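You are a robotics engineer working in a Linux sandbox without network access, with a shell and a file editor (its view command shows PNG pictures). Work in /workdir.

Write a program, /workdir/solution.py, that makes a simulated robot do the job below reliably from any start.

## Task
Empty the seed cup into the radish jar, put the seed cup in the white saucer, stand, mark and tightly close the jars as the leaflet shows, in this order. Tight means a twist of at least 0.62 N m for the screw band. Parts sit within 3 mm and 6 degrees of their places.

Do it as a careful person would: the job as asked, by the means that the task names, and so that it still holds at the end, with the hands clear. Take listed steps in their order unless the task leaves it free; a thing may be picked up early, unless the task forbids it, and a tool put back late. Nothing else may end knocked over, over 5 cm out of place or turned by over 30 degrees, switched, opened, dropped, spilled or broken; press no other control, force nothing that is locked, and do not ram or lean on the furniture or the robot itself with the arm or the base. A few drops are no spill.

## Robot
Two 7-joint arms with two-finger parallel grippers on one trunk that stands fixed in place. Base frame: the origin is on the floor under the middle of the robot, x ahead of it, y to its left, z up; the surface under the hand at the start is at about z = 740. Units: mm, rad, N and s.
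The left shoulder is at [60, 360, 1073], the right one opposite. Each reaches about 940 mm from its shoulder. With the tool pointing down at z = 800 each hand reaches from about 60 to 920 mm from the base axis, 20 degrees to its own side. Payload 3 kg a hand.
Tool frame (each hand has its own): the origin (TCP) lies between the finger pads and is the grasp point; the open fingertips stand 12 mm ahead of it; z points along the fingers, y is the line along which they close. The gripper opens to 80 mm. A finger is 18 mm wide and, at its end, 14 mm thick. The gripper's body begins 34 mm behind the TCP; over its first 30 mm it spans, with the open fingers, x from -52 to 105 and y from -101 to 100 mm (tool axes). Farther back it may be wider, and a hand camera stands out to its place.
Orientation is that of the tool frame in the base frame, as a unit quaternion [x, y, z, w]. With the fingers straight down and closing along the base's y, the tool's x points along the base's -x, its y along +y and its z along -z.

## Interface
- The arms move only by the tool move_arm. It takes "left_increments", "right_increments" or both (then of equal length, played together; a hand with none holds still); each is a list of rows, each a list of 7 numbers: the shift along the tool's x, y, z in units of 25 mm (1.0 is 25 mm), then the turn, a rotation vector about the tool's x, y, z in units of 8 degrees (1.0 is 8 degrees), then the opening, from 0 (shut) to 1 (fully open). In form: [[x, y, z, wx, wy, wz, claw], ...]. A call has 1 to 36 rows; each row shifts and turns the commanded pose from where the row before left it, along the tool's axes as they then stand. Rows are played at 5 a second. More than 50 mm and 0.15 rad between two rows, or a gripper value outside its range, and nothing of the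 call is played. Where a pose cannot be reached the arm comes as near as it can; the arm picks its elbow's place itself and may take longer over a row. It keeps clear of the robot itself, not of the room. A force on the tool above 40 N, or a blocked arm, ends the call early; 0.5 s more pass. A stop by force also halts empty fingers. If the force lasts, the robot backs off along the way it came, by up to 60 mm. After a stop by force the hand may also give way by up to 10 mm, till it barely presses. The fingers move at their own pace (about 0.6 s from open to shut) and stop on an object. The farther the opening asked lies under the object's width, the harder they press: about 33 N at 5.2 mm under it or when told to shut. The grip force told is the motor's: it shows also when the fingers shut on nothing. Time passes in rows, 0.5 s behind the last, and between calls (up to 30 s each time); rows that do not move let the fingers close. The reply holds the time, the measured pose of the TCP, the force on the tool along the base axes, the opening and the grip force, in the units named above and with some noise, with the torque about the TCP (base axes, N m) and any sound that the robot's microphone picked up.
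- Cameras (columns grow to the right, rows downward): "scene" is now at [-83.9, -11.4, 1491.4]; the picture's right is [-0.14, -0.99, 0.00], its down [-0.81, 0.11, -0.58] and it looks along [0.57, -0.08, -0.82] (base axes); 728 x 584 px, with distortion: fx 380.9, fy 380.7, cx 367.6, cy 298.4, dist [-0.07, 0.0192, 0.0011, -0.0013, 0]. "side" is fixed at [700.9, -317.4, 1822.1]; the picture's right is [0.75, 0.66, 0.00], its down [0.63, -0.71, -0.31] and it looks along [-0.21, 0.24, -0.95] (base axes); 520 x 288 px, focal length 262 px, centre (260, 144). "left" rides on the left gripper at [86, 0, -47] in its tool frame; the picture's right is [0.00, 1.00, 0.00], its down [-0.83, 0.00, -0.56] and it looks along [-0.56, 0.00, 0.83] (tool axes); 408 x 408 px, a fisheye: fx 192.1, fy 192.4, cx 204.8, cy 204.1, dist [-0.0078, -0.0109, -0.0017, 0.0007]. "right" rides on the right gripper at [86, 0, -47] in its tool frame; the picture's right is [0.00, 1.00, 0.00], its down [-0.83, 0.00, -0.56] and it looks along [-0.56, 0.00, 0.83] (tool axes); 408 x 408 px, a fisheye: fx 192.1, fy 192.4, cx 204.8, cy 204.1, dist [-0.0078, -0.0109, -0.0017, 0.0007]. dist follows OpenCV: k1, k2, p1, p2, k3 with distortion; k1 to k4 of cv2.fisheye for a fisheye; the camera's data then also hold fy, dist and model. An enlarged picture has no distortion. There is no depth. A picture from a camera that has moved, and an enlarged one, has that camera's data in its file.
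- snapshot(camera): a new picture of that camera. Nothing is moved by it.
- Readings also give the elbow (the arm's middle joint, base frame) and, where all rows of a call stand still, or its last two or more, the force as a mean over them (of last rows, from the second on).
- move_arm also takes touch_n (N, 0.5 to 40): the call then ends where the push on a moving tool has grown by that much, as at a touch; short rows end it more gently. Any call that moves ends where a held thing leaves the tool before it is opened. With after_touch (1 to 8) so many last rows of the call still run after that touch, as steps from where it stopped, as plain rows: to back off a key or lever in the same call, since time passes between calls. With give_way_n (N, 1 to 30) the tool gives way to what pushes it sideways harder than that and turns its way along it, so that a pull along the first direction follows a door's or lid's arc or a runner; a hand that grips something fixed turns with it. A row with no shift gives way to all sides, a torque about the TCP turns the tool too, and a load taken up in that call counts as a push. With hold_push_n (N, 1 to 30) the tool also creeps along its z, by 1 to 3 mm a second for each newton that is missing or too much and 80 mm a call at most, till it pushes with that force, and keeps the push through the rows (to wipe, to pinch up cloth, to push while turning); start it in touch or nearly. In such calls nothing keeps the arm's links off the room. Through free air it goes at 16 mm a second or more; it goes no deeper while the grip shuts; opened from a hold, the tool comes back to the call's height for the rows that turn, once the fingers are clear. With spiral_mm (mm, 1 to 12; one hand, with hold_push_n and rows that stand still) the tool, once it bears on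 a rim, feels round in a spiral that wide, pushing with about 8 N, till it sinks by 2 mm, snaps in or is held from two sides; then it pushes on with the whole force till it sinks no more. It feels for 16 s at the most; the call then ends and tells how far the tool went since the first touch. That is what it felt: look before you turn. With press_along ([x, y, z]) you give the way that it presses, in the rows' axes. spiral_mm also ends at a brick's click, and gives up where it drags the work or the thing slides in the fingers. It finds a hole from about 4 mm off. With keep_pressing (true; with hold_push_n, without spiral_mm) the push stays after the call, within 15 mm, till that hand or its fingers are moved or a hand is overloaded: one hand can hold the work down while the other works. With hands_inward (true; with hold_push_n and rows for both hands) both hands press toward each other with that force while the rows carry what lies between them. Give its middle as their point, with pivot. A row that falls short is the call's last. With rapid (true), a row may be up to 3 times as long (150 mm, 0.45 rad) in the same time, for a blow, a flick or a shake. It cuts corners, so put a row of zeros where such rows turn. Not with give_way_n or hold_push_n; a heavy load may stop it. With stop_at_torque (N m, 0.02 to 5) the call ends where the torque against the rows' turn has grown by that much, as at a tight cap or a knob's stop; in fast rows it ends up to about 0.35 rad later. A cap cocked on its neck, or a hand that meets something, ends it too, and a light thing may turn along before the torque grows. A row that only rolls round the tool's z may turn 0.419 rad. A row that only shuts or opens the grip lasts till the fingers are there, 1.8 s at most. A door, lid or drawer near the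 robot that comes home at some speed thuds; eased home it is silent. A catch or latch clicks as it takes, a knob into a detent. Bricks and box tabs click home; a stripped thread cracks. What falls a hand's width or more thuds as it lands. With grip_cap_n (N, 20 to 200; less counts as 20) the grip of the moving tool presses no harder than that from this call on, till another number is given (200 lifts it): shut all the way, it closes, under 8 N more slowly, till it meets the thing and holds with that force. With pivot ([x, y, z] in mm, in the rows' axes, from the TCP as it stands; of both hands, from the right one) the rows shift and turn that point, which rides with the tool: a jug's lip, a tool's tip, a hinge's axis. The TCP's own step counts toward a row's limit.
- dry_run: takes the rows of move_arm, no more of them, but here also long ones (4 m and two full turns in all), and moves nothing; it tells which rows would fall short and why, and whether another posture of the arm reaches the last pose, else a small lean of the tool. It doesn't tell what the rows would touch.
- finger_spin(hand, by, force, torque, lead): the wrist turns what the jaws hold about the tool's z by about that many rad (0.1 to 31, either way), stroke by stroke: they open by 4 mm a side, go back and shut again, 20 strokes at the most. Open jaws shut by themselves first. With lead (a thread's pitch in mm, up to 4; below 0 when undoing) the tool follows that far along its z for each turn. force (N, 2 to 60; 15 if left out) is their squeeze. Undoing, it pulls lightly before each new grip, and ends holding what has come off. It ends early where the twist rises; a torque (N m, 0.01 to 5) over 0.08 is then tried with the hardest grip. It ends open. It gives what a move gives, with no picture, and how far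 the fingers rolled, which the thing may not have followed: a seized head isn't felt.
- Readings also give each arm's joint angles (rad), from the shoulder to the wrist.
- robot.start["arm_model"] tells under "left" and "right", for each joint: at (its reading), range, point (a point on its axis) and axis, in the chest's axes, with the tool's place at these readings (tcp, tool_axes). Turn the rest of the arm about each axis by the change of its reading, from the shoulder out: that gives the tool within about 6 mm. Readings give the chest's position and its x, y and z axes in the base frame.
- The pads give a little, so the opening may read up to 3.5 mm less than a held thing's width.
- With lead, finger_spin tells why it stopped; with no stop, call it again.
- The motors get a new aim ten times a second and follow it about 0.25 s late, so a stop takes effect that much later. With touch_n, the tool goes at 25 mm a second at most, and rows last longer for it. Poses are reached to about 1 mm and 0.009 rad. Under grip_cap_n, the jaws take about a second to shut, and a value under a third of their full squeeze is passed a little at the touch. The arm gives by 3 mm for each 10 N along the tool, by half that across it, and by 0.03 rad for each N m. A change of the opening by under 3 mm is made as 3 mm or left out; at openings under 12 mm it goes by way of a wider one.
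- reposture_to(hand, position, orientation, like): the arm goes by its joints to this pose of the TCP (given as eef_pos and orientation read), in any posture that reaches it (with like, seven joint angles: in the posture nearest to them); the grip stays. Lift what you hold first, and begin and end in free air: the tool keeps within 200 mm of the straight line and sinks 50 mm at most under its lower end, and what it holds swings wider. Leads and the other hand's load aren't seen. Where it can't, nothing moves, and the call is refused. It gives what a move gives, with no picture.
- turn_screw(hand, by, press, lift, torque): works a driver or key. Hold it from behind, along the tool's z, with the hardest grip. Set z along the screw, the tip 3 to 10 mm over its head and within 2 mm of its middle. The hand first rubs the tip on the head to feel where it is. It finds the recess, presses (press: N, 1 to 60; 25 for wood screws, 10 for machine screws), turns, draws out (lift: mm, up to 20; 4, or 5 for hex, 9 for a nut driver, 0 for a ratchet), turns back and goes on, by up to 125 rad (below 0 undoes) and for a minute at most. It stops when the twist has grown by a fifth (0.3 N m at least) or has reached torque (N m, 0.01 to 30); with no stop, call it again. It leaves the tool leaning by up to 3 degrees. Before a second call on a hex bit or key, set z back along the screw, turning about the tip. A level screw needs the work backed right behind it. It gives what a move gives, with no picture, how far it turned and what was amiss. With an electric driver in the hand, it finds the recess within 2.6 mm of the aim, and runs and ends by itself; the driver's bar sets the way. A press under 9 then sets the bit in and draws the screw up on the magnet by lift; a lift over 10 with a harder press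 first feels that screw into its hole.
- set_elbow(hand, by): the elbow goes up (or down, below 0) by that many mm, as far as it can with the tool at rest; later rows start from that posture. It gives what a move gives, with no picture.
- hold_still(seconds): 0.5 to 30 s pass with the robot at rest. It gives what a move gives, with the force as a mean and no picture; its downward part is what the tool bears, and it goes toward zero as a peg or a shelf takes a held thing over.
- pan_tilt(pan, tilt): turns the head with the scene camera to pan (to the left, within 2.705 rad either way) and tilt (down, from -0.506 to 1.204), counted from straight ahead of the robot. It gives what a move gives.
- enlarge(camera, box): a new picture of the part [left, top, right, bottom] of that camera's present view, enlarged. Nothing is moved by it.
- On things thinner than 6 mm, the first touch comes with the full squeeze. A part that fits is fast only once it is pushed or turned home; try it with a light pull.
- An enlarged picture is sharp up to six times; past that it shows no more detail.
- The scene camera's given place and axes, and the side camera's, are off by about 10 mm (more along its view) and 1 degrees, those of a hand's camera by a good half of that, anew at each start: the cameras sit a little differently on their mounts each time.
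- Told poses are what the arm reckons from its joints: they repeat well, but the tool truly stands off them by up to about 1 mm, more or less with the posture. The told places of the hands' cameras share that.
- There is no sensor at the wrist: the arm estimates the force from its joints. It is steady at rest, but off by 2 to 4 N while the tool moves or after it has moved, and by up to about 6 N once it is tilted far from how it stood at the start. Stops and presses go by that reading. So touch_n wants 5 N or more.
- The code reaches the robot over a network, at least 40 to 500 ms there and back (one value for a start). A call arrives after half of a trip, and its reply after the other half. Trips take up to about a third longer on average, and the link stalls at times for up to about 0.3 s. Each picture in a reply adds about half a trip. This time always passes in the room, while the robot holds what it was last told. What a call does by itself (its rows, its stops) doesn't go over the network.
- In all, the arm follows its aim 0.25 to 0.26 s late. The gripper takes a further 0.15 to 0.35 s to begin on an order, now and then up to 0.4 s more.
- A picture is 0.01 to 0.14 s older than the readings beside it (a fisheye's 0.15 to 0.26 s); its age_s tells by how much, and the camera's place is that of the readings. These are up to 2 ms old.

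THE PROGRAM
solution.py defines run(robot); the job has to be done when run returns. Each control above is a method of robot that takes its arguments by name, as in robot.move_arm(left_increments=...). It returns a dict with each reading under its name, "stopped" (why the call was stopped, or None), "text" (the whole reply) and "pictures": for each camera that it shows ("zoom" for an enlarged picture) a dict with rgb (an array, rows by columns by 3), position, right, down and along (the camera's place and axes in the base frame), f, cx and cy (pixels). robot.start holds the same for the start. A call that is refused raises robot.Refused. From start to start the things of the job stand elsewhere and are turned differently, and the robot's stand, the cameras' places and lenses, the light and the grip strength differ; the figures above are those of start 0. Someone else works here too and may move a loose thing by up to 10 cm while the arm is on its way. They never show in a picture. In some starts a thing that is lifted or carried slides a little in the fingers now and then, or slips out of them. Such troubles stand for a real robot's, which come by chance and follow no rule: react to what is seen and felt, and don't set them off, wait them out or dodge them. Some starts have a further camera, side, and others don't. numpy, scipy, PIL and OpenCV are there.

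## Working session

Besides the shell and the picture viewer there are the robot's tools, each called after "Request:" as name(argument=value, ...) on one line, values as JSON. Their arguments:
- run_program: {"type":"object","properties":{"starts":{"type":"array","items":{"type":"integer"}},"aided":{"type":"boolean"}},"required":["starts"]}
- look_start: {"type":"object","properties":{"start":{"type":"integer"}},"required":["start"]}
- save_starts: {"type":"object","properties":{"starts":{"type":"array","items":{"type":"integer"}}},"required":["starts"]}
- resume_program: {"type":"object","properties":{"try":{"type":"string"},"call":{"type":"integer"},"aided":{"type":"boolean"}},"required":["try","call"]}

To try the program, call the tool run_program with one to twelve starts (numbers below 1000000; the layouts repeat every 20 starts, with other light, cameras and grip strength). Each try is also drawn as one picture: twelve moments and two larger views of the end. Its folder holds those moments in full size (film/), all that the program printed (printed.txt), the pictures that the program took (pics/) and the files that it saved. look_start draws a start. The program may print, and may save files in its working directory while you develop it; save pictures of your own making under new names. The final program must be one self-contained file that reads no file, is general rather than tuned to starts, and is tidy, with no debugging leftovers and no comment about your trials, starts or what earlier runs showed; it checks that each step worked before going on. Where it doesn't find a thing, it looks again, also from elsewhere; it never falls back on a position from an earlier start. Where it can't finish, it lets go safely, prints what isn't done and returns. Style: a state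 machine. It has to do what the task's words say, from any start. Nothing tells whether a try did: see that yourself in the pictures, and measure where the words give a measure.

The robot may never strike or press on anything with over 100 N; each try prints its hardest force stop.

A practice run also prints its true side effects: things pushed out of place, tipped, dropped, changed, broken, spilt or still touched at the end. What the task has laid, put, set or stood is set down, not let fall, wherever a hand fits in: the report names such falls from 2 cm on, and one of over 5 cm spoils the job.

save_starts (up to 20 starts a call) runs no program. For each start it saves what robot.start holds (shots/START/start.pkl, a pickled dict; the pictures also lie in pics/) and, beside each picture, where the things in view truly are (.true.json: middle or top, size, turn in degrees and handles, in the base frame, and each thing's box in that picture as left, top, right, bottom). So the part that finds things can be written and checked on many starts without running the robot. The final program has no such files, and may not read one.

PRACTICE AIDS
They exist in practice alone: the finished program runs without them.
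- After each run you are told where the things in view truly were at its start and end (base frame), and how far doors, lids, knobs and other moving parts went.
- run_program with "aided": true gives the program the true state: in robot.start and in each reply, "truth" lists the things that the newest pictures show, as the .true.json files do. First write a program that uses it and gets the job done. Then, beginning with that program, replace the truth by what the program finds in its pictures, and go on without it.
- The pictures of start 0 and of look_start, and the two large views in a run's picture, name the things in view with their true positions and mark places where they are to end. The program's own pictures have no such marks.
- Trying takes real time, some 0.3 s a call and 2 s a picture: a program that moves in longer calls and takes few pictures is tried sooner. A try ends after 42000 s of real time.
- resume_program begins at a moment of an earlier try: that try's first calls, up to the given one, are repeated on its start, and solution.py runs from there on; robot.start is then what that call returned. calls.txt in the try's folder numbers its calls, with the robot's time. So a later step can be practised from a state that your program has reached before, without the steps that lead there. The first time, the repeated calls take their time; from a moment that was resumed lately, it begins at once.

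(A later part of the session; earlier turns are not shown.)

```bash
cd /workdir && cat src/60_scene.py src/70_work.py
```

```text
# ---------------------------------------------------------------- what stands where

TOP_VIEW = {"jar": joined(map(ring, (24.9, 24.9, 20.9))), "label": ring(29.2), "cup": joined(map(ring, (20, 18.3))),
            "saucer": ring(46.6), "screen": ring(24.5), "band": joined(map(ring, (28, 19.65))),
            "well": ring(WELL_RADIUS), "marker": MARKER_VIEW, "slot": SLOT_VIEW, **LYING_VIEW}
TOP_VIEW["closed jar"] = TOP_VIEW["band"]
LEAST_SCORE = {"jar": 0.7, "closed jar": 0.7, "cup": 1.1, "saucer": 1.3, "screen": 1.5, "band": 1.5, "marker": 1.3,
               "jar board": 1.0, "band board": 1.0, "leaflet": 0.7, "stand": 1.4}


class Scene:
    """Keeps track of the things, by the head's camera and by the hands' cameras."""

    def __init__(self, robot):
        self.robot = robot
        self.head, self.pairs, self.known = None, [], []
        self.boards = [Thing("jar board"), Thing("band board")]
        self.leaflet, self.stand, self.saucer, self.cup = map(Thing, ("leaflet", "stand", "saucer", "cup"))
        self.jars, self.markers = ({seed: Thing(kind, seed=seed) for seed in SEEDS} for kind in ("jar", "marker"))
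        self.screens, self.bands = ({seed: Thing(kind) for seed in SEEDS} for kind in ("screen", "band"))
        self.fixtures = [*self.boards, self.leaflet]
        self.parts = [thing for group in (self.jars, self.markers, self.screens, self.bands) for thing in group.values()]

    def loose(self):
        """The things that are not at their last places yet."""
        return [thing for thing in (self.stand, self.saucer, self.cup, *self.parts) if not thing.placed]

    def pile(self, xy):
        """The round things that stand at a place, one on the other."""
        return [thing for thing in self.known if thing.kind in RADIUS and np.linalg.norm(thing.xy - xy) < 12]

    def blocks(self, *without):
        return SURROUNDINGS + [block for thing in self.known if thing not in without for block in thing.blocks()]

    def ground(self, xy, thing):
        """The heights on which a thing would stand at these places."""
        on_board = np.any([(abs(board.own(xy)) < BOARD_HALF).all(-1) for board in self.boards], axis=0)
        on_stand = (abs(self.stand.own(xy)) < STAND_HALF).all(-1)
        hole = self.stand.slot if thing.kind == "marker" else self.stand.well
        in_hole = np.any([np.linalg.norm(xy - hole(seed), axis=-1) < 20 for seed in SEEDS], axis=0)
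        in_hole &= thing.kind not in LYING_VIEW
        return np.select([in_hole, on_stand, on_board], [WELL_FLOOR, STAND_TOP, BOARD_FLOOR], TABLE)[()]

    def close(self, seed):
        """A jar with its screen and its band counts as one thing from now on."""
        jar = self.jars[seed]
        jar.kind, jar.xy = "closed jar", self.bands[seed].xy
        self.known = [thing for thing in self.known if thing not in (self.screens[seed], self.bands[seed])]

    def free(self, points, *without):
        """How far places lie from all that stands up from the table and the boards, and from the table's edge."""
        edge = min(board.xy[0] for board in self.boards) - BOARD_HALF[0] - 12
        blocks = [block for block in self.blocks(*without) if block[-1] > BOARD_FLOOR]
        return np.minimum(room(lifted(points, TABLE), blocks), points[..., 0] - edge)

    def free_places(self, thing, side):
        """Level places for a thing on one half of the table, the near and open ones first."""
        spots = lattice(np.arange(460, 790, 20.0), side * np.arange(-40, 461, 20.0), [0])[:, :2]
        spots = spots[self.free(spots, thing) > RADIUS.get(thing.kind, 36) + 20]
        tall = [other.xy for other in (self.cup, *self.jars.values()) if other is not thing]
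        openness = 2 * np.minimum(np.linalg.norm(spots[:, None] - tall, axis=2).min(1), 170)
        return spots[np.argsort(np.linalg.norm(spots - thing.xy, axis=1) - openness - np.minimum(side * spots[:, 1], 200))]

    def head_views(self):
        if self.head is None:
            self.robot.pan_tilt(pan=0.0, tilt=0.8)
            self.head = self.robot.snapshot(camera="scene")["pictures"]["scene"]
        whole, views = View(self.head), []
        for side in (1, -1):
            corners = np.array([(x, side * y, z) for y in (-40, 570) for x, z in ((390, TABLE), (990, TABLE), (880, 870))])
            pixels = whole.project(corners)
            frame = np.clip([pixels.min(0), pixels.max(0)], 0, self.head["rgb"].shape[1::-1])
            reply = self.robot.enlarge(camera="scene", box=[int(v) for v in frame.ravel()])
            views.append(View(reply["pictures"]["zoom"]))
        return views

    def bias(self, xy):
        """The head camera's error at a place, and how unsure that is, from what the hands have measured."""
        def kernel(a, b):
            return 15.0 ** 2 + 0.015 ** 2 * (a - [650, 0]) @ (b - [650, 0]).T

        xy = np.atleast_2d(xy)
        if not self.pairs:
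            return np.zeros(2), 16.0
        seen, true = np.array(self.pairs).transpose(1, 0, 2)
        weights = np.linalg.solve(kernel(seen, seen) + 2.5 ** 2 * np.eye(len(seen)), kernel(seen, xy))[:, 0]
        return weights @ (true - seen), float(np.sqrt(kernel(xy, xy)[0, 0] - weights @ kernel(seen, xy)[:, 0]))

    def doubt(self, thing):
        """How unsure a thing's place is."""
        if thing.seen is not None:
            return self.bias(thing.seen)[1]
        return 0.0 if thing.measured else 6.0

    def note(self, thing, seen, turn, by_head):
        """Takes over a surveyed place, unless a hand's camera has told it better."""
        xy = seen + self.bias(seen)[0] if by_head else seen
        if thing not in self.known:
            self.known.append(thing)
        elif thing.measured and np.linalg.norm(xy - thing.xy) < 12 and abs(wrap(turn - thing.turn)) < 5:
            return
        thing.xy, thing.turn, thing.seen, thing.measured = xy, turn, seen if by_head else None, False

    def correct(self, thing, xy):
        """Takes over a measured place, and learns the head camera's error from it."""
        if thing.seen is not None and np.linalg.norm(xy - thing.xy) < 8 + 2.5 * self.doubt(thing):
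            self.pairs.append((thing.seen, xy))
        thing.xy, thing.seen, thing.measured, thing.absent = xy, None, True, []
        for other in self.known:
            if other.seen is not None:
                other.xy = other.seen + self.bias(other.seen)[0]

    def before_leaflet(self, places):
        """Which places lie in the working area, and not where the leaflet's drawings show."""
        back, aside = np.moveaxis(self.leaflet.own(places), -1, 0)
        return ((back < 0) | (abs(aside) > 260)) & (abs(places[..., 1]) < 570)

    def patches(self, views, fallen, by_head):
        """The places at which the views show a patch in the colour of a fallen thing."""
        chart = Survey(views)
        places = chart.xy + by_head * self.bias((650, 0))[0]
        scores = chart.patches(fallen.seed, BOARD_FLOOR + 0.7 * HEIGHT[fallen.kind]) * self.before_leaflet(places)
        for _ in range(4):
            score, xy = chart.peak(scores)
            if score > 0.5:
                yield xy + by_head * self.bias(xy)[0]
            scores = scores * ~chart.near(xy, 50)

    def search(self, chart, places, thing, others):
        """The score, place and turn of the best match for a thing, away from the others."""
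        if thing in self.boards:
            return chart.board(1 if thing.kind == "jar board" else -1)
        if thing is self.leaflet:
            return chart.leaflet()
        if thing is self.stand:
            return chart.stand()
        if thing.kind == "marker":
            on_rack = (abs(self.boards[1].own(places) - [100, 0]) < [25, 110]).all(-1)
            return *chart.peak(chart.scores("marker", BOARD_FLOOR, thing.seed) * on_rack), self.boards[1].turn
        allowed = self.before_leaflet(places)
        if thing.kind in ("jar", "cup", "saucer"):
            allowed &= places[..., 1] > -150
        for other in others:
            allowed &= np.linalg.norm(places - other.xy, axis=-1) > 38
        for xy in thing.absent:
            allowed &= np.linalg.norm(places - xy, axis=-1) > 20
        feet = self.ground(places, thing)
        scores = sum(chart.scores(thing.kind, foot, thing.seed) * (feet == foot) for foot in np.unique(feet))
        return *chart.peak(scores * allowed), 0.0

    def survey(self, views, things, by_head):
        """Looks for these things in the views, and gives those that it has not found."""
        chart, missing = Survey(views), list(things)
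        places = chart.xy + by_head * self.bias((650, 0))[0]
        for thing in things:
            others = [other for other in self.known if other.kind in RADIUS and other not in missing
                      and (thing, other) != (self.cup, self.saucer)]
            score, xy, turn = self.search(chart, places, thing, others)
            if score > LEAST_SCORE[thing.kind]:
                self.note(thing, xy, float(turn), by_head)
                missing.remove(thing)
                if thing.kind in (*RADIUS, "marker"):
                    thing.foot = self.ground(thing.xy, thing)
        return missing

# ---------------------------------------------------------------- looking, taking and putting

# For each kind: the TCP's height over its foot, the gap when it is held, the opening round it, the grip's limit.
# A band is gripped by its upper part, as a fingertip can catch at its lower edge.
GRIP = {"cup": (24, 38.5, 54, 20), "jar": (102.5, 48.3, 66, 200), "closed jar": (111.5, 55.5, 69, 200),
        "stand": (27, 26.5, 42, 200), "screen": (18.5, 47.5, 62, 20), "band": (18, 55.5, 69, 200),
        "marker": (40, 44, 58, 20), "lying marker": (24, 44, 56, 20),
        "lying jar": (34, 57, 76, 200), "lying closed jar": (34, 57, 76, 200)}
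HEIGHT_DOUBT = {"cup": 4.0, "saucer": 4.0, "jar": 8.0, "closed jar": 3.0, "screen": 3.0, "band": 2.0, "marker": 9.0}
SPARE = 11.0  # how much the fingers open to let go
SLIDE = 16.0  # how far a load may have slid down in the fingers
PROBES = 24  # how often a load is lowered in search of its seat
CLEAR_SCORE, SURE_SCORE = 0.35, 0.55  # the least score of an outline seen aslant, and from straight above
FAINT_SCORE = {"marker": 0.25, "slot": 0.5, "lying jar": 0.3, "lying closed jar": 0.3}


def next_probe(landings, yaw, play):
    """The likeliest place of a seat with this play, after these landings on its edge.

    A load sits least surely across the fingers. Old landings tell less, as the seat may have moved,
    and the first one may have been no more than a rub.
    """
    steps = np.arange(-7, 7.1, 0.25)
    own = lattice(steps, steps, [0])[:, :2]
    spots = landings[0][:2] + own @ heading(np.array([yaw, yaw + 90]))
    odds = (1 + (own[:, 0] / 2.4) ** 2 + (own[:, 1] / 2.1) ** 2) ** -2
    for age, landing in enumerate(reversed(landings[1:])):
        odds *= 1 - 0.98 ** (1 + age) * np.exp(-(np.linalg.norm(spots - landing[:2], axis=1) / play) ** 4)
    return spots[np.argmax(odds)]


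class Worker:
    """Both hands and what they know of the scene."""

    def __init__(self, robot):
        self.robot = robot
        self.left, self.right = self.hands = Hand(robot, "left"), Hand(robot, "right")
        self.scene = Scene(robot)

    # ------------------------------------------------------------ moving about

    def options(self, hand, *goals, cost=0.0, without=(), opening=None, after=None, height=None, margin=5.0):
        """Ways to some of the goals, best first; after = (way, joints) plans on from another way's end."""
        start, joints = (after[0][-1], after[1]) if after else (hand.goal, hand.joints)
        ways = routes(start, *goals, height=height or CARRY + max(hand.hang - 12, 0))
        shape = hand_shape(opening or (hand.width + SPARE if hand.held else hand.opening))
        return rank_ways(hand.arm, joints, ways, cost, shape, self.scene.blocks(hand.held, *without), margin)

    def plan(self, hand, what, search, *arguments, **options):
        """The best way that a search finds: from where the hand is, or else by way of its home."""
        for way, _ in search(hand, *arguments, **options):
            return way
        for posture in (ELBOW_UP, ELBOW_OUT):
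            for way, _ in search(hand, *arguments, after=([hand.home], posture), **options):
                self.park(hand, posture)
                return way
        raise NoWay(f"the {hand.name} hand has no free way to {what}")

    def travel(self, hand, corners):
        other = self.right if hand is self.left else self.left
        if other.goal[1] * other.side < 300:
            self.park(other)
        hand.go(*corners, **({"step": 30, "turn": 7} if hand.held else {"step": 48, "turn": 8.3}))

    def approach(self, hand, way):
        """Follows a way to its last pose but one, going down with care."""
        self.travel(hand, way[1:-2])
        hand.go(way[-2], step=5, touch_n=10)
        hand.trim(way[-2])

    @staticmethod
    def park(hand, posture=None):
        if np.abs(hand.goal - hand.home).max() > 1:
            hand.go(*routes(hand.goal, hand.home, height=1000)[0, 1:], step=30 if hand.held else 48, turn=8.3)
        if posture is not None and np.abs(hand.joints - posture).max() > 0.1:
            hand.reposture(hand.home, posture)

    def park_both(self):
        for hand in sorted(self.hands, key=lambda hand: -hand.goal[2]):
            self.park(hand, None if hand.held else ELBOW_UP)

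    # ------------------------------------------------------------ looking

    def look_round(self):
        """Finds the loose things with the head's camera, and with the hands' cameras where that fails."""
        scene = self.scene
        self.park_both()
        things = [thing for thing in scene.fixtures + scene.loose() if thing not in (self.left.held, self.right.held)]
        missing = scene.survey(scene.head_views(), things, by_head=True)
        missing = [thing for thing in missing if thing not in scene.fixtures or thing not in scene.known]
        if missing:
            missing = scene.survey([view for hand in self.hands for view in self.overlook(hand)], missing, by_head=False)
        unknown = [str(thing) for thing in missing if thing not in scene.known]
        if unknown:
            raise Trouble("not in sight: " + ", ".join(unknown))

    def overlook(self, hand):
        """Pictures of the hand's half of the table."""
        if hand.held:
            return []
        hand.go(pose((450, 270 * hand.side), 1100, 0), step=48)
        hand.rest(2)
        views = [hand.look(lattice([x - 145, x + 145], hand.side * (y + np.array([-160, 160])), [TABLE, TABLE + 70]))
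                 for x in (530, 800) for y in (130, 420)]
        self.park(hand)
        return views

    def hover(self, hand, xy, z, prefer=None):
        """Takes the hand's camera straight over a place."""
        height = max(z + LOOK + hand.lens_at[2], CARRY + max(hand.hang - 12, 0))
        goals = pose(xy - (tool_axes(hand.yaws, 0) @ hand.lens_at)[:, :2], height, hand.yaws)
        cost = 0.0 if prefer is None else abs(hand.yaws - prefer) / 60
        self.travel(hand, self.plan(hand, "a view", self.options, goals, cost=cost)[1:])
        hand.rest(2)

    def sight(self, hand, kind, xy, z, turn=None, within=8.0):
        """Score, place, turn and height of an outline near a place, as seen from where the hand is."""
        outline = TOP_VIEW[kind]
        span = np.abs(outline[0]).max() + within + 4
        view = hand.look_at(xy, z, span)
        chart = Closeup(view.without_shading() if kind == "marker" else view, xy, span)
        score, xy, turn, scale = chart.fit(z, outline, turn, within)
        top = view.at + (lifted(xy, z) - view.at) / scale
        return score, top[:2], turn, top[2]

    def measure(self, hand, kind, xy, z, turn=None, prefer=None, within=20.0):
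        """Place, turn and height of an outline that should be near a place, as seen from straight above."""
        for _ in range(3):
            self.hover(hand, xy, z, prefer)
            score, xy, turn, height = self.sight(hand, kind, xy, z, turn, within)
            if score < FAINT_SCORE.get(kind, SURE_SCORE):
                break
            if np.linalg.norm(xy - (hand.at + hand.axes @ hand.lens_at)[:2]) < 7:
                return xy, turn, height
            within, prefer = 8.0, hand.goal[3]
        raise Missing(f"no {kind} is seen where it was")

    def locate(self, hand, thing, prefer=None):
        """Measures a thing's place, and tells whether it stands as high as was thought."""
        turn = thing.turn if thing.kind == "marker" else None
        within = 18 + 2 * self.scene.doubt(thing)
        try:
            xy, turn, height = self.measure(hand, thing.kind, thing.xy, thing.top, turn, prefer, within)
        except Missing:
            thing.placed, thing.measured = False, False
            thing.absent.append(thing.xy)
            raise
        thing.turn = turn or 0.0
        self.scene.correct(thing, xy)
        if abs(height - thing.top) < HEIGHT_DOUBT[thing.kind]:
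            return True
        thing.foot = max(height - HEIGHT[thing.kind], self.scene.ground(xy, thing))
        return False

    def find_fallen(self, hand, thing):
        """A jar or a marker that lies on its side, found by its colour and then by its outline; or None."""
        scene, fallen = self.scene, Thing("lying " + thing.kind, seed=thing.seed)
        middle = HEIGHT[fallen.kind] / 2
        for by_head in (True, False):
            self.park_both()
            fits = [(0.0,)]
            for xy in scene.patches(scene.head_views() if by_head else self.overlook(hand), fallen, by_head):
                z = scene.ground(xy, fallen) + middle
                with suppress(NoWay):
                    self.hover(hand, xy, z + 100)
                    fits.append(Closeup(hand.look_at(xy, z, 100), xy, 120, 1.0).any_way(z, TOP_VIEW[fallen.kind], 45))
            score, *place = max(fits, key=lambda fit: fit[0])
            if score > FAINT_SCORE.get(fallen.kind, SURE_SCORE):
                fallen.xy, fallen.turn = place
                self.locate_fallen(hand, fallen)
                thing.xy = fallen.xy
                return fallen
        return None

    def locate_fallen(self, hand, fallen):
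        z = self.scene.ground(fallen.xy, fallen) + HEIGHT[fallen.kind] / 2
        fallen.xy, fallen.turn, _ = self.measure(hand, fallen.kind, fallen.xy, z, fallen.turn, within=10.0)
        fallen.foot = self.scene.ground(fallen.xy, fallen)

    def confirm(self, hand, thing):
        """Makes sure that a round thing is still where it was measured, now that the hand is close."""
        kind, z = ("label", thing.foot + LABEL_TOP) if thing.kind == "jar" else (thing.kind, thing.top)
        score, xy, _, _ = self.sight(hand, kind, thing.xy, z)
        if score > CLEAR_SCORE and np.linalg.norm(xy - thing.xy) < 4:
            return
        close, before = hand.goal, thing.xy
        self.locate(hand, thing, close[3])
        if np.linalg.norm(thing.xy - before) > 2.5:
            raise Trouble(f"the {thing} has moved")
        self.approach(hand, routes(hand.goal, close, close, height=hand.goal[2])[0])

    def calibrate(self, hand):
        """Finds how the hand's camera sits on its mount, from views of one round thing."""
        things = [self.scene.saucer] if hand is self.left else list(self.scene.bands.values())
        thing = min(things, key=lambda thing: np.linalg.norm(thing.xy - hand.home[:2]))
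        hand.mount, sights, z = np.zeros(6), [], thing.top
        outline, xy, within = TOP_VIEW[thing.kind], thing.xy, 25 + 2 * self.scene.doubt(thing)
        radius = np.abs(outline[0]).max()
        for yaw, rise in ((-30, 100), (-30, 0), (150, 0), (150, 100)):
            yaw *= -hand.side
            goal = pose(xy + hand.lens_at[0] * heading(yaw), CARRY + 5 + rise, yaw)
            self.travel(hand, self.plan(hand, "a view", self.options, goal)[1:])
            hand.rest(2)
            view = hand.look_at(xy, z, radius + within + 4)
            score, found, _, scale = Closeup(view, xy, radius + within + 4).fit(z, outline, None, within)
            if score < SURE_SCORE:
                raise Trouble(f"the {thing} is not seen where it was")
            sights.append((view, view.project(lifted(found + scale * radius * heading(np.arange(0, 360, 90)), z))))
            if len(sights) == 1:
                xy, within = found, 30.0

        def errors(guess):
            misses = []
            for view, pixels in sights:
                points = view.corrected(guess[:6]).meet(pixels, z)
                middle = points.mean(0)
                misses += [*(middle - guess[6:]) / 0.3, (np.linalg.norm(points - middle, axis=1).mean() - radius) / 0.1]
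            return np.array([*misses, *guess[:3] / 5, *guess[3:6] / 0.6])

        solution = least_squares(errors, [0, 0, 0, 0, 0, 0, *xy])
        if np.abs(solution.fun[:-6]).max() > 5:
            raise Trouble(f"the views of the {thing} disagree")
        hand.mount = solution.x[:6]
        self.scene.correct(thing, solution.x[6:])

    # ------------------------------------------------------------ taking

    @staticmethod
    def check_gap(hand, width, what):
        if abs(hand.gap - width) > 3:
            raise Trouble(f"the {hand.name} fingers are {hand.gap:.0f} mm apart, not on the {what}")

    @staticmethod
    def postures(hand):
        """Yaws and leans for a grip from above."""
        return [grid.ravel() for grid in np.meshgrid(hand.yaws, [0.0, 20.0, -20.0, 35.0, -35.0])]

    def grasps(self, hand, thing, yaws, lean=0.0, xy=None, hang=None, without=(), **options):
        """Ways that bring the open fingers round a thing."""
        usual, _, opening, _ = GRIP[thing.kind]
        goals = pose(thing.xy if xy is None else xy, thing.foot + (hang or usual), yaws, lean)
        return self.options(hand, at_height(goals, thing.top + 22), goals, opening=opening,
                            without=[thing, *without, *self.scene.pile(thing.xy)], **options)

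    def take(self, hand, thing, way):
        """Follows a way down to a thing, grips it and lifts it a little."""
        _, width, hand.opening, limit = GRIP[thing.kind]
        self.approach(hand, way)
        if thing.kind in RADIUS:
            self.confirm(hand, thing)
        if hand.move(way[-1], step=5, touch_n=8):
            raise Trouble(f"something is in the way of the fingers at the {thing}")
        if thing.kind == "lying marker":  # the fingertips feel for what it lies on, and stay just over that
            hand.move(at_height(way[-1], thing.foot + 8), step=1.2, touch_n=5.5)
            hand.go(at_height(hand.goal, hand.goal[2] + 0.8))
        hand.jaws(0, grip_cap_n=limit)
        hand.rest(2)
        self.check_gap(hand, width, thing)
        hand.held, hand.origin, hand.width, hand.hang = thing, hand.goal.copy(), width, hand.goal[2] - thing.foot
        thing.placed = False
        hand.go(at_height(hand.goal, hand.goal[2] + 15), step=5)
        self.check_gap(hand, width, thing)

    def fetch(self, hand, thing, yaws, lean=0.0, cost=0.0):
        """Measures a thing's place and takes it, unless the hand has it already."""
        if hand.held is thing:
            return
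        if hand.strayed():
            self.park(hand, ELBOW_UP)
        for measured in (False, True):
            way = self.plan(hand, f"the {thing}", self.grasps, thing, yaws + thing.turn, lean, cost=cost + np.abs(lean) / 4)
            if not measured:
                self.locate(hand, thing, way[-1, 3])
        self.take(hand, thing, way)

    # ------------------------------------------------------------ putting

    def seats(self, hand, xy, foot, yaws, lean=0.0, depth=SLIDE, hang=None, without=(), **options):
        """Ways that put the load's foot down at a place, the last part straight down over this depth."""
        goals = pose(xy - hand.ahead * heading(yaws), foot + (hang or hand.hang), yaws, lean)
        return self.options(hand, at_height(goals, goals[..., 2] + depth + 5), goals,
                            without=[*without, *self.scene.pile(xy)], **options)

    def lower(self, hand, way, slack=SLIDE, play=None):
        """Lowers the load to a way's end. Where it lands on an edge, it is lifted a little and tried beside."""
        seat = way[-1]
        aim, landings, drifts = seat[:2], [], []
        while True:
            self.check_gap(hand, hand.width, hand.held)
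            hand.move(at_height(hand.goal, seat[2] - 7), step=1.2, touch_n=5.5)
            self.check_gap(hand, hand.width, hand.held)
            over = hand.at[2] - seat[2]
            if over < -5.5:
                raise Trouble(f"nothing bears the {hand.held}")
            if over < slack:
                return
            landings = [landing for landing in landings if landing[2] < hand.at[2] + 3.5] + [hand.at]
            drifts.append(hand.at[:2] - aim)
            if not play or len(landings) == PROBES:
                raise Trouble(f"the {hand.held} stops {over:.0f} mm over its seat")
            aim = next_probe(landings, seat[3], play) - np.mean(drifts, axis=0)
            hand.go(at_height(hand.goal, hand.at[2] + 3), step=5)
            hand.trim(pose(aim, hand.goal[2], *seat[3:]))

    def carry(self, hand, xy, foot, yaws, slack=SLIDE, play=None, onto=None, **options):
        """Brings the load to rest at a place."""
        way = self.plan(hand, f"the {hand.held}'s place", self.seats, xy, foot, yaws, hand.origin[4], **options)
        self.approach(hand, way)
        if onto:
            self.confirm(hand, onto)
        self.lower(hand, way, slack, play)

    @staticmethod
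    def let_go(hand, xy, foot):
        """Opens the fingers and draws them up from the load, which now rests at this place."""
        hand.jaws(hand.width + SPARE)
        hand.unload().rests_at(xy, foot)
        hand.go(at_height(hand.goal, hand.goal[2] + 30), step=15)

    def put_aside(self, hand):
        """Stands the load on a free place."""
        thing = hand.held
        for xy in self.scene.free_places(thing, hand.side):
            foot = self.scene.ground(xy, thing)
            if first(self.seats(hand, xy, foot, hand.yaws, hand.origin[4])):
                self.carry(hand, xy, foot, hand.yaws)
                return self.let_go(hand, xy, foot)
        raise NoWay(f"there is no free place for the {thing}")

    def put_back(self, hand):
        """Returns the load to where it was taken; if that has not helped before, it goes to another place."""
        thing, origin = hand.held, hand.origin
        if thing.returned and thing.kind in RADIUS:
            return self.put_aside(hand)
        thing.returned = True
        yaws = hand.yaws if thing.kind in RADIUS else origin[3]
        self.carry(hand, origin[:2], thing.foot, yaws, play=1.5, depth=WELL_DEPTH, margin=2.0,
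                   cost=abs(yaws - origin[3]) / 30)
        self.let_go(hand, thing.xy, thing.foot)
```

```bash
cd /workdir && cat src/80_job.py
```

```text
# ---------------------------------------------------------------- the job

CUP_LEAN, MARKER_LEAN = -50.0, 34.0
# For taking a marker that lies flat: the hand's lean, the TCP's height, and its distance from the marker's foot.
PINCH_LEAN, PINCH_HEIGHT, PINCH_HANG = -50.0, 16.6, 45.0
# The cup's tilt, the height of its lip over the jar's rim, and how far the lip stays short of the jar's axis.
POUR = ((0, 46, 12), (22, 34, 11), (45, 22, 10), (62, 14, 10), (80, 8, 9), (105, 7, 7), (130, 6, 5))
SAUCER_FLOOR = 4.0
JAR_TOP = WELL_FLOOR + HEIGHT["jar"]
SCREEN_FOOT, BAND_LOOSE, BAND_HOME = JAR_TOP - 6, JAR_TOP - 5, JAR_TOP - 11
STROKE = 250.0  # how far the wrist turns a band in one go
# One hand holds a jar's band at the station while the other holds its body. Their fingers
# close crosswise, so that the jar cannot work its way out of either.
STATION, HOLD, READY = pose((620, 0), 1085, 40), pose((619, 4), 997, -75, 90), pose((670, 400), 1100, -75)
TIGHT, SURELY_TIGHT, AMPLY_TIGHT = 0.62, 0.75, 0.9  # N m
TRIES = 6

State = namedtuple("State", "name action thing", defaults=[None])


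def marker_yaw(holder):
    """The yaw at which the right hand faces a marker, or the stand's slots."""
    return wrap(holder.turn - 60) + 60


class Job(Worker):
    """A state machine. Each state does one step and checks it, and the first one that is due comes next.

    Trouble leads to a state that frees the hands and looks round.
    """

    def __init__(self, robot):
        super().__init__(robot)
        scene = self.scene
        self.band_offset = np.zeros(2)  # by how much the bands' seats lie beside their measured places

        def each(name, action, things):
            return [State(name.format(seed), partial(action, seed), things.get(seed)) for seed in SEEDS]

        self.states = [State("find the things", self.look_round),
                       State("set up the left camera", partial(self.calibrate, self.left)),
                       State("empty the seed cup into the radish jar", self.empty_cup),
                       State("put the seed cup in the saucer", self.set_cup, scene.cup),
                       State("set up the right camera", partial(self.calibrate, self.right)),
                       State("bring the stand within reach", self.ready_stand),
                       *each("stand the {} jar", self.stand_jar, scene.jars),
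                       *each("put a screen on the {} jar", self.fit_screen, scene.screens),
                       *each("put a band on the {} jar", self.fit_band, scene.bands),
                       *each("mark the {} jar", self.mark_jar, scene.markers),
                       *each("tighten the {} jar", self.tighten, {}),
                       *each("check the {} marker", self.mark_jar, {}),
                       State("check the seed cup", self.set_cup),
                       State("take the hands away", self.park_both)]
        self.recovery = State("recover", self.recover)
        self.passed = set()

    def due(self):
        """The states that have not been passed, or whose thing has left its place since."""
        return [state for state in self.states if state not in self.passed or (state.thing and not state.thing.placed)]

    def run(self):
        state, failures = self.states[0], Counter()
        while state and failures[state] < TRIES:
            try:
                state.action()
                self.passed.add(state)
                state = first(self.due())
            except (Trouble, self.robot.Refused) as trouble:
                print(f"Trying to {state.name}: {trouble}")
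                failures[state] += 1
                state = self.recovery
        if state:
            self.give_up()
            print("Not done: " + "; ".join(state.name for state in self.due()))
        else:
            print("Done.")

    def sits(self, hand, thing):
        """Whether a thing has been put in its place and is seen to stand there."""
        return thing.placed and self.locate(hand, thing)

    def leave(self, hand, xy, foot):
        """Lets go of the load at its last place, and checks that it sits there."""
        thing = hand.held
        thing.placed = True
        self.let_go(hand, xy, foot)
        if not self.sits(hand, thing):
            raise Trouble(f"the {thing} does not sit right")

    # ------------------------------------------------------------ making room

    def shift(self, thing, helps):
        """Moves a jar or the cup to a free place at which the test holds; tells whether there is one."""
        hand, before = self.left, (thing.xy, thing.foot)
        if hand.held is not thing and not first(self.grasps(hand, thing, *self.postures(hand))):
            return False
        for xy in self.scene.free_places(thing, hand.side):
            foot = self.scene.ground(xy, thing)
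            thing.xy, thing.foot = xy, foot
            good = helps()
            thing.xy, thing.foot = before
            if good:
                self.fetch(hand, thing, *self.postures(hand))
                self.carry(hand, xy, foot, hand.yaws)
                self.let_go(hand, xy, foot)
                return True
        return False

    def pick(self, hand, thing, cost=0.0):
        """Takes a round thing from straight above. One that stands too awkwardly is first moved to a free place."""
        try:
            self.fetch(hand, thing, hand.yaws, cost=cost)
        except NoWay:
            self.fetch(hand, thing, *self.postures(hand))
            self.put_aside(hand)
            self.fetch(hand, thing, hand.yaws, cost=cost)

    def clear_round(self, thing):
        """Moves the nearest jar away from a thing."""
        def distance(jar):
            return np.linalg.norm(jar.xy - thing.xy)

        for jar in sorted(self.scene.jars.values(), key=distance):
            if jar is not thing and not jar.placed and distance(jar) < 170 and self.shift(jar, lambda: distance(jar) > 190):
                return
        raise Trouble(f"there is no way to make room at the {thing}")

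    # ------------------------------------------------------------ the seed cup

    def pours(self, hand, **options):
        """Ways that tip the cup over the radish jar, with its lip close over the mouth.

        While the cup is still nearly upright the hand may swing round it, to stay within reach.
        """
        jar, goals = self.scene.jars["radish"], []
        last, swings = (grid.ravel() for grid in np.meshgrid(hand.yaws, [0, 45, -45, 90, -90]))
        for tip, over, before in POUR:
            yaws = last + swings * max(1 - tip / 45, 0)
            lip = RADIUS["cup"] * heading(-tip) + (HEIGHT["cup"] - GRIP["cup"][0]) * heading(90 - tip)
            goals.append(pose(jar.xy + (before + lip[0]) * heading(yaws), jar.top + over - lip[1], yaws, CUP_LEAN + tip))
        return self.options(hand, *goals, without=[jar, self.scene.cup], opening=GRIP["cup"][1], height=CARRY + 15,
                            cost=abs(swings) / 90, **options)

    def cup_pick(self, to_pour=True):
        """A way to grip the cup from the side, from which it can then be poured."""
        hand = self.left
        for pick in islice(self.grasps(hand, self.scene.cup, hand.yaws, CUP_LEAN), 3):
            if not to_pour or first(self.pours(hand, after=pick)):
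                return pick
        return None

    def take_cup(self):
        hand, cup, jar = self.left, self.scene.cup, self.scene.jars["radish"]
        for _ in range(4):
            if self.cup_pick():
                self.locate(hand, jar)
                self.locate(hand, cup)
                self.look_round()
                for thing in (jar, cup):
                    if not thing.measured:
                        self.locate(hand, thing)
            pick = self.cup_pick()
            if pick:
                return self.take(hand, cup, pick[0])
            if self.cup_pick(to_pour=False):
                self.shift(jar, self.cup_pick) or self.clear_round(jar)
            else:
                self.shift(cup, partial(self.cup_pick, to_pour=False)) or self.clear_round(cup)
        raise Trouble("there is no room to take the cup for pouring")

    def seed_left(self, hand):
        """The share of the upright cup's floor that shows dark specks."""
        middle, foot = hand.at[:2], hand.at[2] - hand.hang
        chart = Closeup(hand.look_at(middle, foot + HEIGHT["cup"], 30), middle, 20, 0.25)
        red = cv2.GaussianBlur(chart.layer(foot + 2)[..., 0], (0, 0), 1.0)
        specks = cv2.morphologyEx(red, cv2.MORPH_BLACKHAT, np.ones((13, 13), np.uint8))
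        return np.mean(specks[chart.near(middle, 12)] > 0.3)

    def check_cup(self, hand):
        """Makes sure that the cup's rim is where the grip should hold it."""
        rim = hand.at[2] - hand.hang + HEIGHT["cup"]
        score, xy, _, height = self.sight(hand, "cup", hand.at[:2], rim)
        if score < CLEAR_SCORE or np.linalg.norm(xy - hand.at[:2]) > 4.5 or abs(height - rim) > HEIGHT_DOUBT["cup"]:
            raise Trouble("the cup has slid in the fingers")

    def empty_cup(self):
        hand, jar = self.left, self.scene.jars["radish"]
        if hand.held is not self.scene.cup:
            self.take_cup()
        way = self.plan(hand, "pour", self.pours)
        hand.go(*way[1:4], step=20, turn=5)
        hand.rest(2)
        score, xy, _, _ = self.sight(hand, "jar", jar.xy, jar.top)
        if score < CLEAR_SCORE / 2 or np.linalg.norm(xy - jar.xy) > 5:
            raise Trouble("the radish jar is not under the cup")
        for _ in range(3):
            self.check_cup(hand)
            hand.go(*way[4:6], turn=5)
            hand.go(*way[6:], turn=1.5)
            hand.rest(8)
            hand.go(*way[-2:2:-1], turn=7)
            hand.rest(2)
            if self.seed_left(hand) < 0.03:
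                return
        raise Trouble("seed is left in the cup")

    def cup_in_saucer(self):
        hand, saucer, cup = self.left, self.scene.saucer, self.scene.cup
        if not self.sits(hand, cup):
            return False
        score, middle, _, _ = self.sight(hand, "saucer", cup.xy, saucer.top, within=15.0)
        return score > CLEAR_SCORE and np.linalg.norm(cup.xy - middle) < 2.3

    def set_cup(self):
        hand, saucer, cup = self.left, self.scene.saucer, self.scene.cup
        if self.cup_in_saucer():
            return

        def reachable(lean):
            return first(self.seats(hand, saucer.xy, saucer.foot + SAUCER_FLOOR, hand.yaws, lean, hang=GRIP["cup"][0],
                                    without=[cup], opening=GRIP["cup"][1] + SPARE))

        def from_above():
            return first(self.grasps(hand, cup, hand.yaws))

        if not hand.held and not from_above():
            self.fetch(hand, cup, hand.yaws, CUP_LEAN)
        if hand.held and not reachable(hand.origin[4]):
            self.shift(cup, from_above)
        while not hand.held and not reachable(0.0):
            self.clear_round(saucer)
        self.fetch(hand, cup, hand.yaws)
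        self.locate(hand, saucer)
        self.carry(hand, saucer.xy, saucer.foot + SAUCER_FLOOR, hand.yaws, onto=saucer)
        cup.placed = saucer.placed = True
        self.let_go(hand, saucer.xy, saucer.foot + SAUCER_FLOOR)
        if not self.cup_in_saucer():
            raise Trouble("the cup is not in the middle of the saucer")

    # ------------------------------------------------------------ the stand and the jars

    def locate_stand(self, hand):
        """Measures the stand's place, and makes sure on which side of the wells its slots are."""
        stand = self.scene.stand
        self.hover(hand, stand.xy, STAND_TOP + 100)
        view, within = hand.look_at(stand.xy, STAND_TOP, 160), 15 + 2 * self.scene.doubt(stand)
        fits = [Closeup(view, middle, 180, 0.8).fit(STAND_TOP, STAND_VIEW, turn, within)
                for middle, turn in ((stand.xy, stand.turn), (stand.spot(28, 0), stand.turn + 180))]
        score, xy, turn, _ = max(fits, key=lambda fit: fit[0])
        if score < 0.5:
            raise Trouble("the stand is not seen where it was")
        stand.turn = wrap(turn)
        self.scene.correct(stand, xy)

    def workable(self, stand):
        """Whether both hands can do their work with the stand in this place and the jars in it."""
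        scene, hand = self.scene, self.right
        wells = np.array([stand.well(seed) for seed in SEEDS])
        if max(arm.stretch(pose(wells, JAR_TOP, 0)).max() for arm in (self.left.arm, hand.arm)) > 692:
            return False
        blocks = scene.blocks(scene.stand, *scene.parts) + stand.blocks()
        spins = pose(wells[:, None], JAR_TOP - 8, np.arange(0, 360, 30))
        if hand_room(spins, hand_shape(70), blocks).min() < 12:
            return False
        blocks += [(*well, 0, 0, 0, RADIUS["jar"], BAND_HOME + HEIGHT["band"]) for well in wells]
        hang, _, opening, _ = GRIP["marker"]
        picks = np.array([pose(marker.xy, marker.foot + hang, marker.turn, MARKER_LEAN) for marker in scene.markers.values()])
        if hand_room(picks, hand_shape(opening + 16), blocks).min() < 8:
            return False
        ways = routes(hand.home, [pose(stand.slot(seed), WELL_FLOOR + hang, marker_yaw(stand), MARKER_LEAN) for seed in SEEDS])
        return any(len(list(rank_ways(hand.arm, posture, ways, 0.0, hand_shape(opening), blocks, 7.0, 0.22))) == len(ways)
                   for posture in (ELBOW_UP, ELBOW_OUT))

    def stand_places(self):
        """Free places for the stand at which it can be worked on, the nearest first."""
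        scene, stand = self.scene, self.scene.stand
        spots = lattice(np.arange(520, 760, 15.0), np.arange(-90, 106, 15.0), np.arange(-90, 91, 15.0))
        cost = np.linalg.norm(spots[:, :2] - stand.xy, axis=1) + abs(wrap(spots[:, 2] - stand.turn)) + abs(spots[:, 2]) / 2
        for x, y, turn in spots[np.argsort(cost)]:
            edge = laid(box(*STAND_HALF), (x, y), turn)[0][::8]
            if scene.free(np.vstack([edge, edge / 2 + (x / 2, y / 2)]), stand).min() > 14:
                place = Thing("stand", (x, y), turn)
                if self.workable(place):
                    yield place

    def stand_moves(self):
        """Hands, their ways to the web between two wells and on, and the places at which that leaves the stand."""
        stand = self.scene.stand
        hang, _, opening, _ = GRIP["stand"]
        for place in islice(self.stand_places(), 12):
            for hand, left in product(self.hands, (43, -43)):
                for pick in self.grasps(hand, stand, stand.turn + np.arange(-360, 361, 180), xy=stand.spot(14, left)):
                    yaw = pick[0][-1, 3] + wrap(place.turn - stand.turn)
                    for way, _ in self.seats(hand, place.spot(14, left), TABLE, yaw, hang=hang, after=pick,
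                                             without=[stand], opening=opening):
                        yield hand, pick[0], way, place

    def ready_stand(self):
        stand = self.scene.stand
        self.locate_stand(self.right if stand.xy[1] < -30 else self.left)
        if self.workable(stand):
            return
        self.look_round()
        for jar in sorted(self.scene.jars.values(), key=lambda jar: jar.xy[1]):
            if jar.xy[1] < 200 and not first(self.stand_places()):
                self.shift(jar, lambda: jar.xy[1] > 250)
        move = first(self.stand_moves())
        if not move:
            raise Trouble("there is no way to bring the stand within reach")
        hand, pick, way, place = move
        self.take(hand, stand, pick)
        self.approach(hand, way)
        self.lower(hand, way)
        stand.turn = place.turn
        self.let_go(hand, place.xy, TABLE)
        self.locate_stand(hand)
        if np.linalg.norm(stand.xy - place.xy) > 6 or abs(stand.turn - place.turn) > 3:
            raise Trouble("the stand has not come to its place")

    def stand_jar(self, seed):
        stand, jar = self.scene.stand, self.scene.jars[seed]
        hand = self.left if jar.kind == "jar" else self.right
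        jar.placed = not hand.held and jar.foot == WELL_FLOOR and np.linalg.norm(jar.xy - stand.well(seed)) < 20
        if self.sits(hand, jar):
            return
        if not stand.measured:
            self.ready_stand()
        self.fetch(hand, jar, *self.postures(hand))
        xy, _, _ = self.measure(hand, "well", stand.well(seed), STAND_TOP, within=12)
        self.carry(hand, xy, WELL_FLOOR, hand.yaws, play=1.8, depth=WELL_DEPTH)
        stand.placed = True
        self.leave(hand, xy, WELL_FLOOR)

    # ------------------------------------------------------------ screens, bands and markers

    def fit_screen(self, seed):
        hand, jar, screen = self.right, self.scene.jars[seed], self.scene.screens[seed]
        if self.sits(hand, screen):
            return
        self.pick(hand, screen)
        self.locate(hand, jar)
        self.carry(hand, jar.xy, SCREEN_FOOT, hand.yaws, slack=4.0, play=1.2, depth=JAR_TOP - SCREEN_FOOT)
        self.leave(hand, jar.xy, SCREEN_FOOT)

    @staticmethod
    def stroke(hand, band):
        """Turns the gripped band on under a light push and winds the hand back; tells whether it has come down."""
        hand.roll(5, rate=1, hold_push_n=9)
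        before = hand.at[2]
        hand.roll(STROKE - 5, hold_push_n=9)
        after = hand.at[2]
        band.foot = max(after + 0.5 - GRIP["band"][0], BAND_HOME)
        hand.jaws(GRIP["band"][2])
        hand.go(at_height(hand.goal, band.top + 27), step=15)
        hand.roll(-STROKE)
        return before - after > 0.8

    def fit_band(self, seed):
        """Sets a band on and turns it down its thread until the jar turns along."""
        hand, screen, band = self.right, self.scene.screens[seed], self.scene.bands[seed]
        wound = bearing(screen.xy - hand.arm.points[1, :2]) + 180
        if band.placed:
            self.locate(hand, band, wound)
            hand.opening = GRIP["band"][2]
            self.approach(hand, self.plan(hand, "the band", self.grasps, band, wound))
        else:
            self.pick(hand, band)
            self.locate(hand, screen, wound)
            self.carry(hand, screen.xy + self.band_offset, BAND_LOOSE, wound, slack=3.0, play=1.0,
                       depth=screen.top - BAND_LOOSE)
            self.band_offset += 0.6 * (hand.at[:2] - screen.xy - self.band_offset)
            hand.unload().rests_at(hand.at[:2], BAND_LOOSE)
            band.placed = True
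            self.stroke(hand, band)
        for _ in range(4):
            hand.trim(pose(band.xy, band.top + 22, wound))
            hand.go(pose(band.xy, band.foot + GRIP["band"][0], wound), step=5, touch_n=8)
            hand.jaws(0, grip_cap_n=200)
            self.check_gap(hand, GRIP["band"][1], band)
            if not self.stroke(hand, band):
                break
        band.foot = BAND_HOME
        if not self.locate(hand, band, wound):
            raise Trouble("the band is not down on the jar")
        self.scene.close(seed)

    def mark_jar(self, seed):
        hand, stand, marker = self.right, self.scene.stand, self.scene.markers[seed]
        xy, top = stand.slot(seed), WELL_FLOOR + HEIGHT["marker"]
        self.hover(hand, xy, top)
        if self.sight(hand, "marker", xy, top, stand.turn)[0] > FAINT_SCORE["marker"] and not hand.held:
            marker.xy, marker.foot, marker.turn, marker.placed = xy, WELL_FLOOR, stand.turn, True
            if self.sits(hand, marker):
                return
        else:
            xy, _, _ = self.measure(hand, "slot", xy, STAND_TOP, stand.turn, within=8)
        self.fetch(hand, marker, np.array([0.0, 180.0]), MARKER_LEAN)
        self.carry(hand, xy, WELL_FLOOR, marker_yaw(stand), play=1.2, depth=WELL_DEPTH, margin=2.0)
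        marker.turn = stand.turn
        self.leave(hand, xy, WELL_FLOOR)

    # ------------------------------------------------------------ tightening

    def twist(self):
        """Twists the band against the other hand's hold, and gives the greatest twist that both hands felt."""
        top, holder = self.right, self.left

        def felt():
            holder.read(top.reply)
            return (top.moment[2] - holder.moment[2]) / 2

        top.roll(4)  # the wrist's own friction now acts as it will in the twist
        slack, greatest = felt(), 0.0
        holder.jaws(0, grip_cap_n=200)
        holder.rest()
        self.check_gap(holder, 56.5, "jar")
        for _ in range(24):
            top.roll(2)
            greatest = max(greatest, felt() - slack)
            if greatest > AMPLY_TIGHT or not top.holds():
                break
        return greatest

    def hand_back(self):
        """Leaves the jar to the right hand alone, once that is sure to hold it."""
        top, holder = self.right, self.left
        for lower in (0, 7, 14):
            if not top.holds() and holder.opening == 0:
                top.jaws(80)
                top.trim(at_height(STATION, STATION[2] - lower))
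                top.jaws(0)
        holder.jaws(80)
        top.trim(at_height(STATION, top.goal[2]))

    def hold_and_twist(self):
        """Holds the jar at the station with the left hand while the right one twists, with new holds if need be."""
        holder, greatest = self.left, 0.0
        before, close = (pose(HOLD[:2] - distance * heading(HOLD[3]), *HOLD[2:]) for distance in (90, 45))
        holder.opening = 80
        holder.go(READY, before, step=48, turn=8.3)
        try:
            holder.trim(close)
            if holder.move(HOLD, step=5, touch_n=8):
                raise Trouble("something is in the way of the fingers at the jar")
            for _ in range(3):
                try:
                    greatest = max(greatest, self.twist())
                finally:
                    self.hand_back()
                if greatest > SURELY_TIGHT:
                    break
            return greatest
        finally:
            holder.go(before, step=25)
            holder.go(READY, step=48, turn=8.3)

    def tighten(self, seed):
        """Lifts the jar by its band and twists that tight."""
        hand, jar = self.right, self.scene.jars[seed]
        self.pick(hand, jar, cost=abs(hand.yaws - STATION[3]) / 60)
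        self.travel(hand, self.plan(hand, "the other hand", self.options, STATION)[1:])
        hand.trim(STATION)
        self.check_gap(hand, hand.width, jar)
        twist = self.hold_and_twist()
        if twist < TIGHT:
            raise Trouble(f"the twist was only {twist:.2f} N m")
        print(f"The {seed} jar's band took {twist:.2f} N m.")

    # ------------------------------------------------------------ things that have fallen over

    def raisings(self, hand, jar, fallen):
        """Ways to a lying jar's label and on, that swing it upright onto a free place."""
        for lean in (15, 0):
            for pick in self.grasps(hand, fallen, fallen.turn + np.arange(-540, 541, 360), lean):
                for xy in self.scene.free_places(jar, hand.side)[::2]:
                    for way, _ in self.seats(hand, xy, self.scene.ground(xy, jar), hand.yaws, lean - 90, hang=LABEL_MIDDLE,
                                             after=pick, without=[jar], opening=80, height=CARRY + LABEL_MIDDLE):
                        yield pick[0], way

    def raise_jar(self, hand, jar, fallen):
        self.park(hand, ELBOW_UP)
        pick, way = first(self.raisings(hand, jar, fallen)) or (None, None)
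        if pick is None:
            raise NoWay(f"there is no way to stand the {jar} up")
        self.take(hand, fallen, pick)
        hand.held, hand.hang, hand.origin[4], jar.returned = jar, LABEL_MIDDLE, way[-1, 4], True
        self.approach(hand, way)
        self.lower(hand, way)
        self.let_go(hand, way[-1, :2], way[-1, 2] - LABEL_MIDDLE)

    def lay_flat(self, hand, fallen):
        """Lays a fallen marker on a level place, turned so that the leaning hand can take it by its top."""
        for xy in self.scene.free_places(fallen, hand.side):
            flat = Thing(fallen.kind, xy)
            flat.foot = self.scene.ground(xy, flat)
            for pinch, _ in self.grasps(hand, flat, hand.yaws, PINCH_LEAN, hang=PINCH_HEIGHT, margin=5.5):
                yaws = fallen.turn + np.arange(-360, 361, 180)
                self.take(hand, fallen, self.plan(hand, f"the {fallen}", self.grasps, fallen, yaws))
                hand.hang = 13.0
                self.carry(hand, xy, flat.foot, hand.origin[3] + pinch[-1, 3] - fallen.turn + np.arange(-720, 721, 360))
                fallen.turn = wrap(pinch[-1, 3])
                return self.let_go(hand, xy, flat.foot)
        raise NoWay(f"there is no free place for the {fallen}")

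    def raise_marker(self, hand, marker, fallen):
        """Pinches a fallen marker near its top, swings it upright and puts it in its slot."""
        self.park(hand, ELBOW_UP)
        self.lay_flat(hand, fallen)
        self.locate_fallen(hand, fallen)
        marker.xy, marker.foot = fallen.xy, fallen.foot
        self.take(hand, fallen, self.plan(hand, f"the {fallen}", self.grasps, fallen, fallen.turn + np.arange(-360, 361, 360),
                                          PINCH_LEAN, fallen.spot(PINCH_HANG - PLATE_MIDDLE, 0), PINCH_HEIGHT,
                                          without=[marker], margin=3.0))
        hand.held, hand.hang, hand.ahead, hand.origin[4] = marker, PINCH_HANG, hand.hang - 2, PINCH_LEAN + 90
        self.mark_jar(marker.seed)

    def pick_up(self, thing):
        """Looks once more for a jar or a marker that was missed, and stands it up if it has fallen over."""
        hand = self.left if thing.kind == "jar" else self.right
        try:
            self.locate(hand, thing)
        except (Missing, NoWay):
            fallen = self.find_fallen(hand, thing)
            if fallen:
                (self.raise_marker if thing.kind == "marker" else self.raise_jar)(hand, thing, fallen)
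                thing.absent = []

    # ------------------------------------------------------------ trouble

    def free_hands(self):
        """Forgets a load that is lost, puts back one that is held, and opens the fingers."""
        for hand in self.hands:
            hand.rest()
            if hand.held and not hand.holds():
                hand.unload().measured = False
            if hand.held:
                self.put_back(hand)
            elif hand.opening == 0:
                hand.jaws(min(hand.gap + SPARE, 80))

    def recover(self):
        self.free_hands()
        self.look_round()
        for thing in (*self.scene.jars.values(), *self.scene.markers.values()):
            if thing.absent:
                self.pick_up(thing)

    def set_down(self, hand):
        """Lowers a load where it came from till it touches, and lets go."""
        if hand.held:
            self.travel(hand, routes(hand.goal, hand.origin, height=CARRY + hand.hang)[0, 1:3])
            hand.move(at_height(hand.origin, hand.origin[2] - 10), step=4, touch_n=7)
            self.let_go(hand, hand.held.xy, hand.held.foot)

    def give_up(self):
        for action in (self.free_hands, *(partial(self.set_down, hand) for hand in self.hands), self.park_both):
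            try:
                action()
            except (Trouble, self.robot.Refused) as trouble:
                print(f"Trying to let go: {trouble}")


def run(robot):
    Job(robot).run()
```

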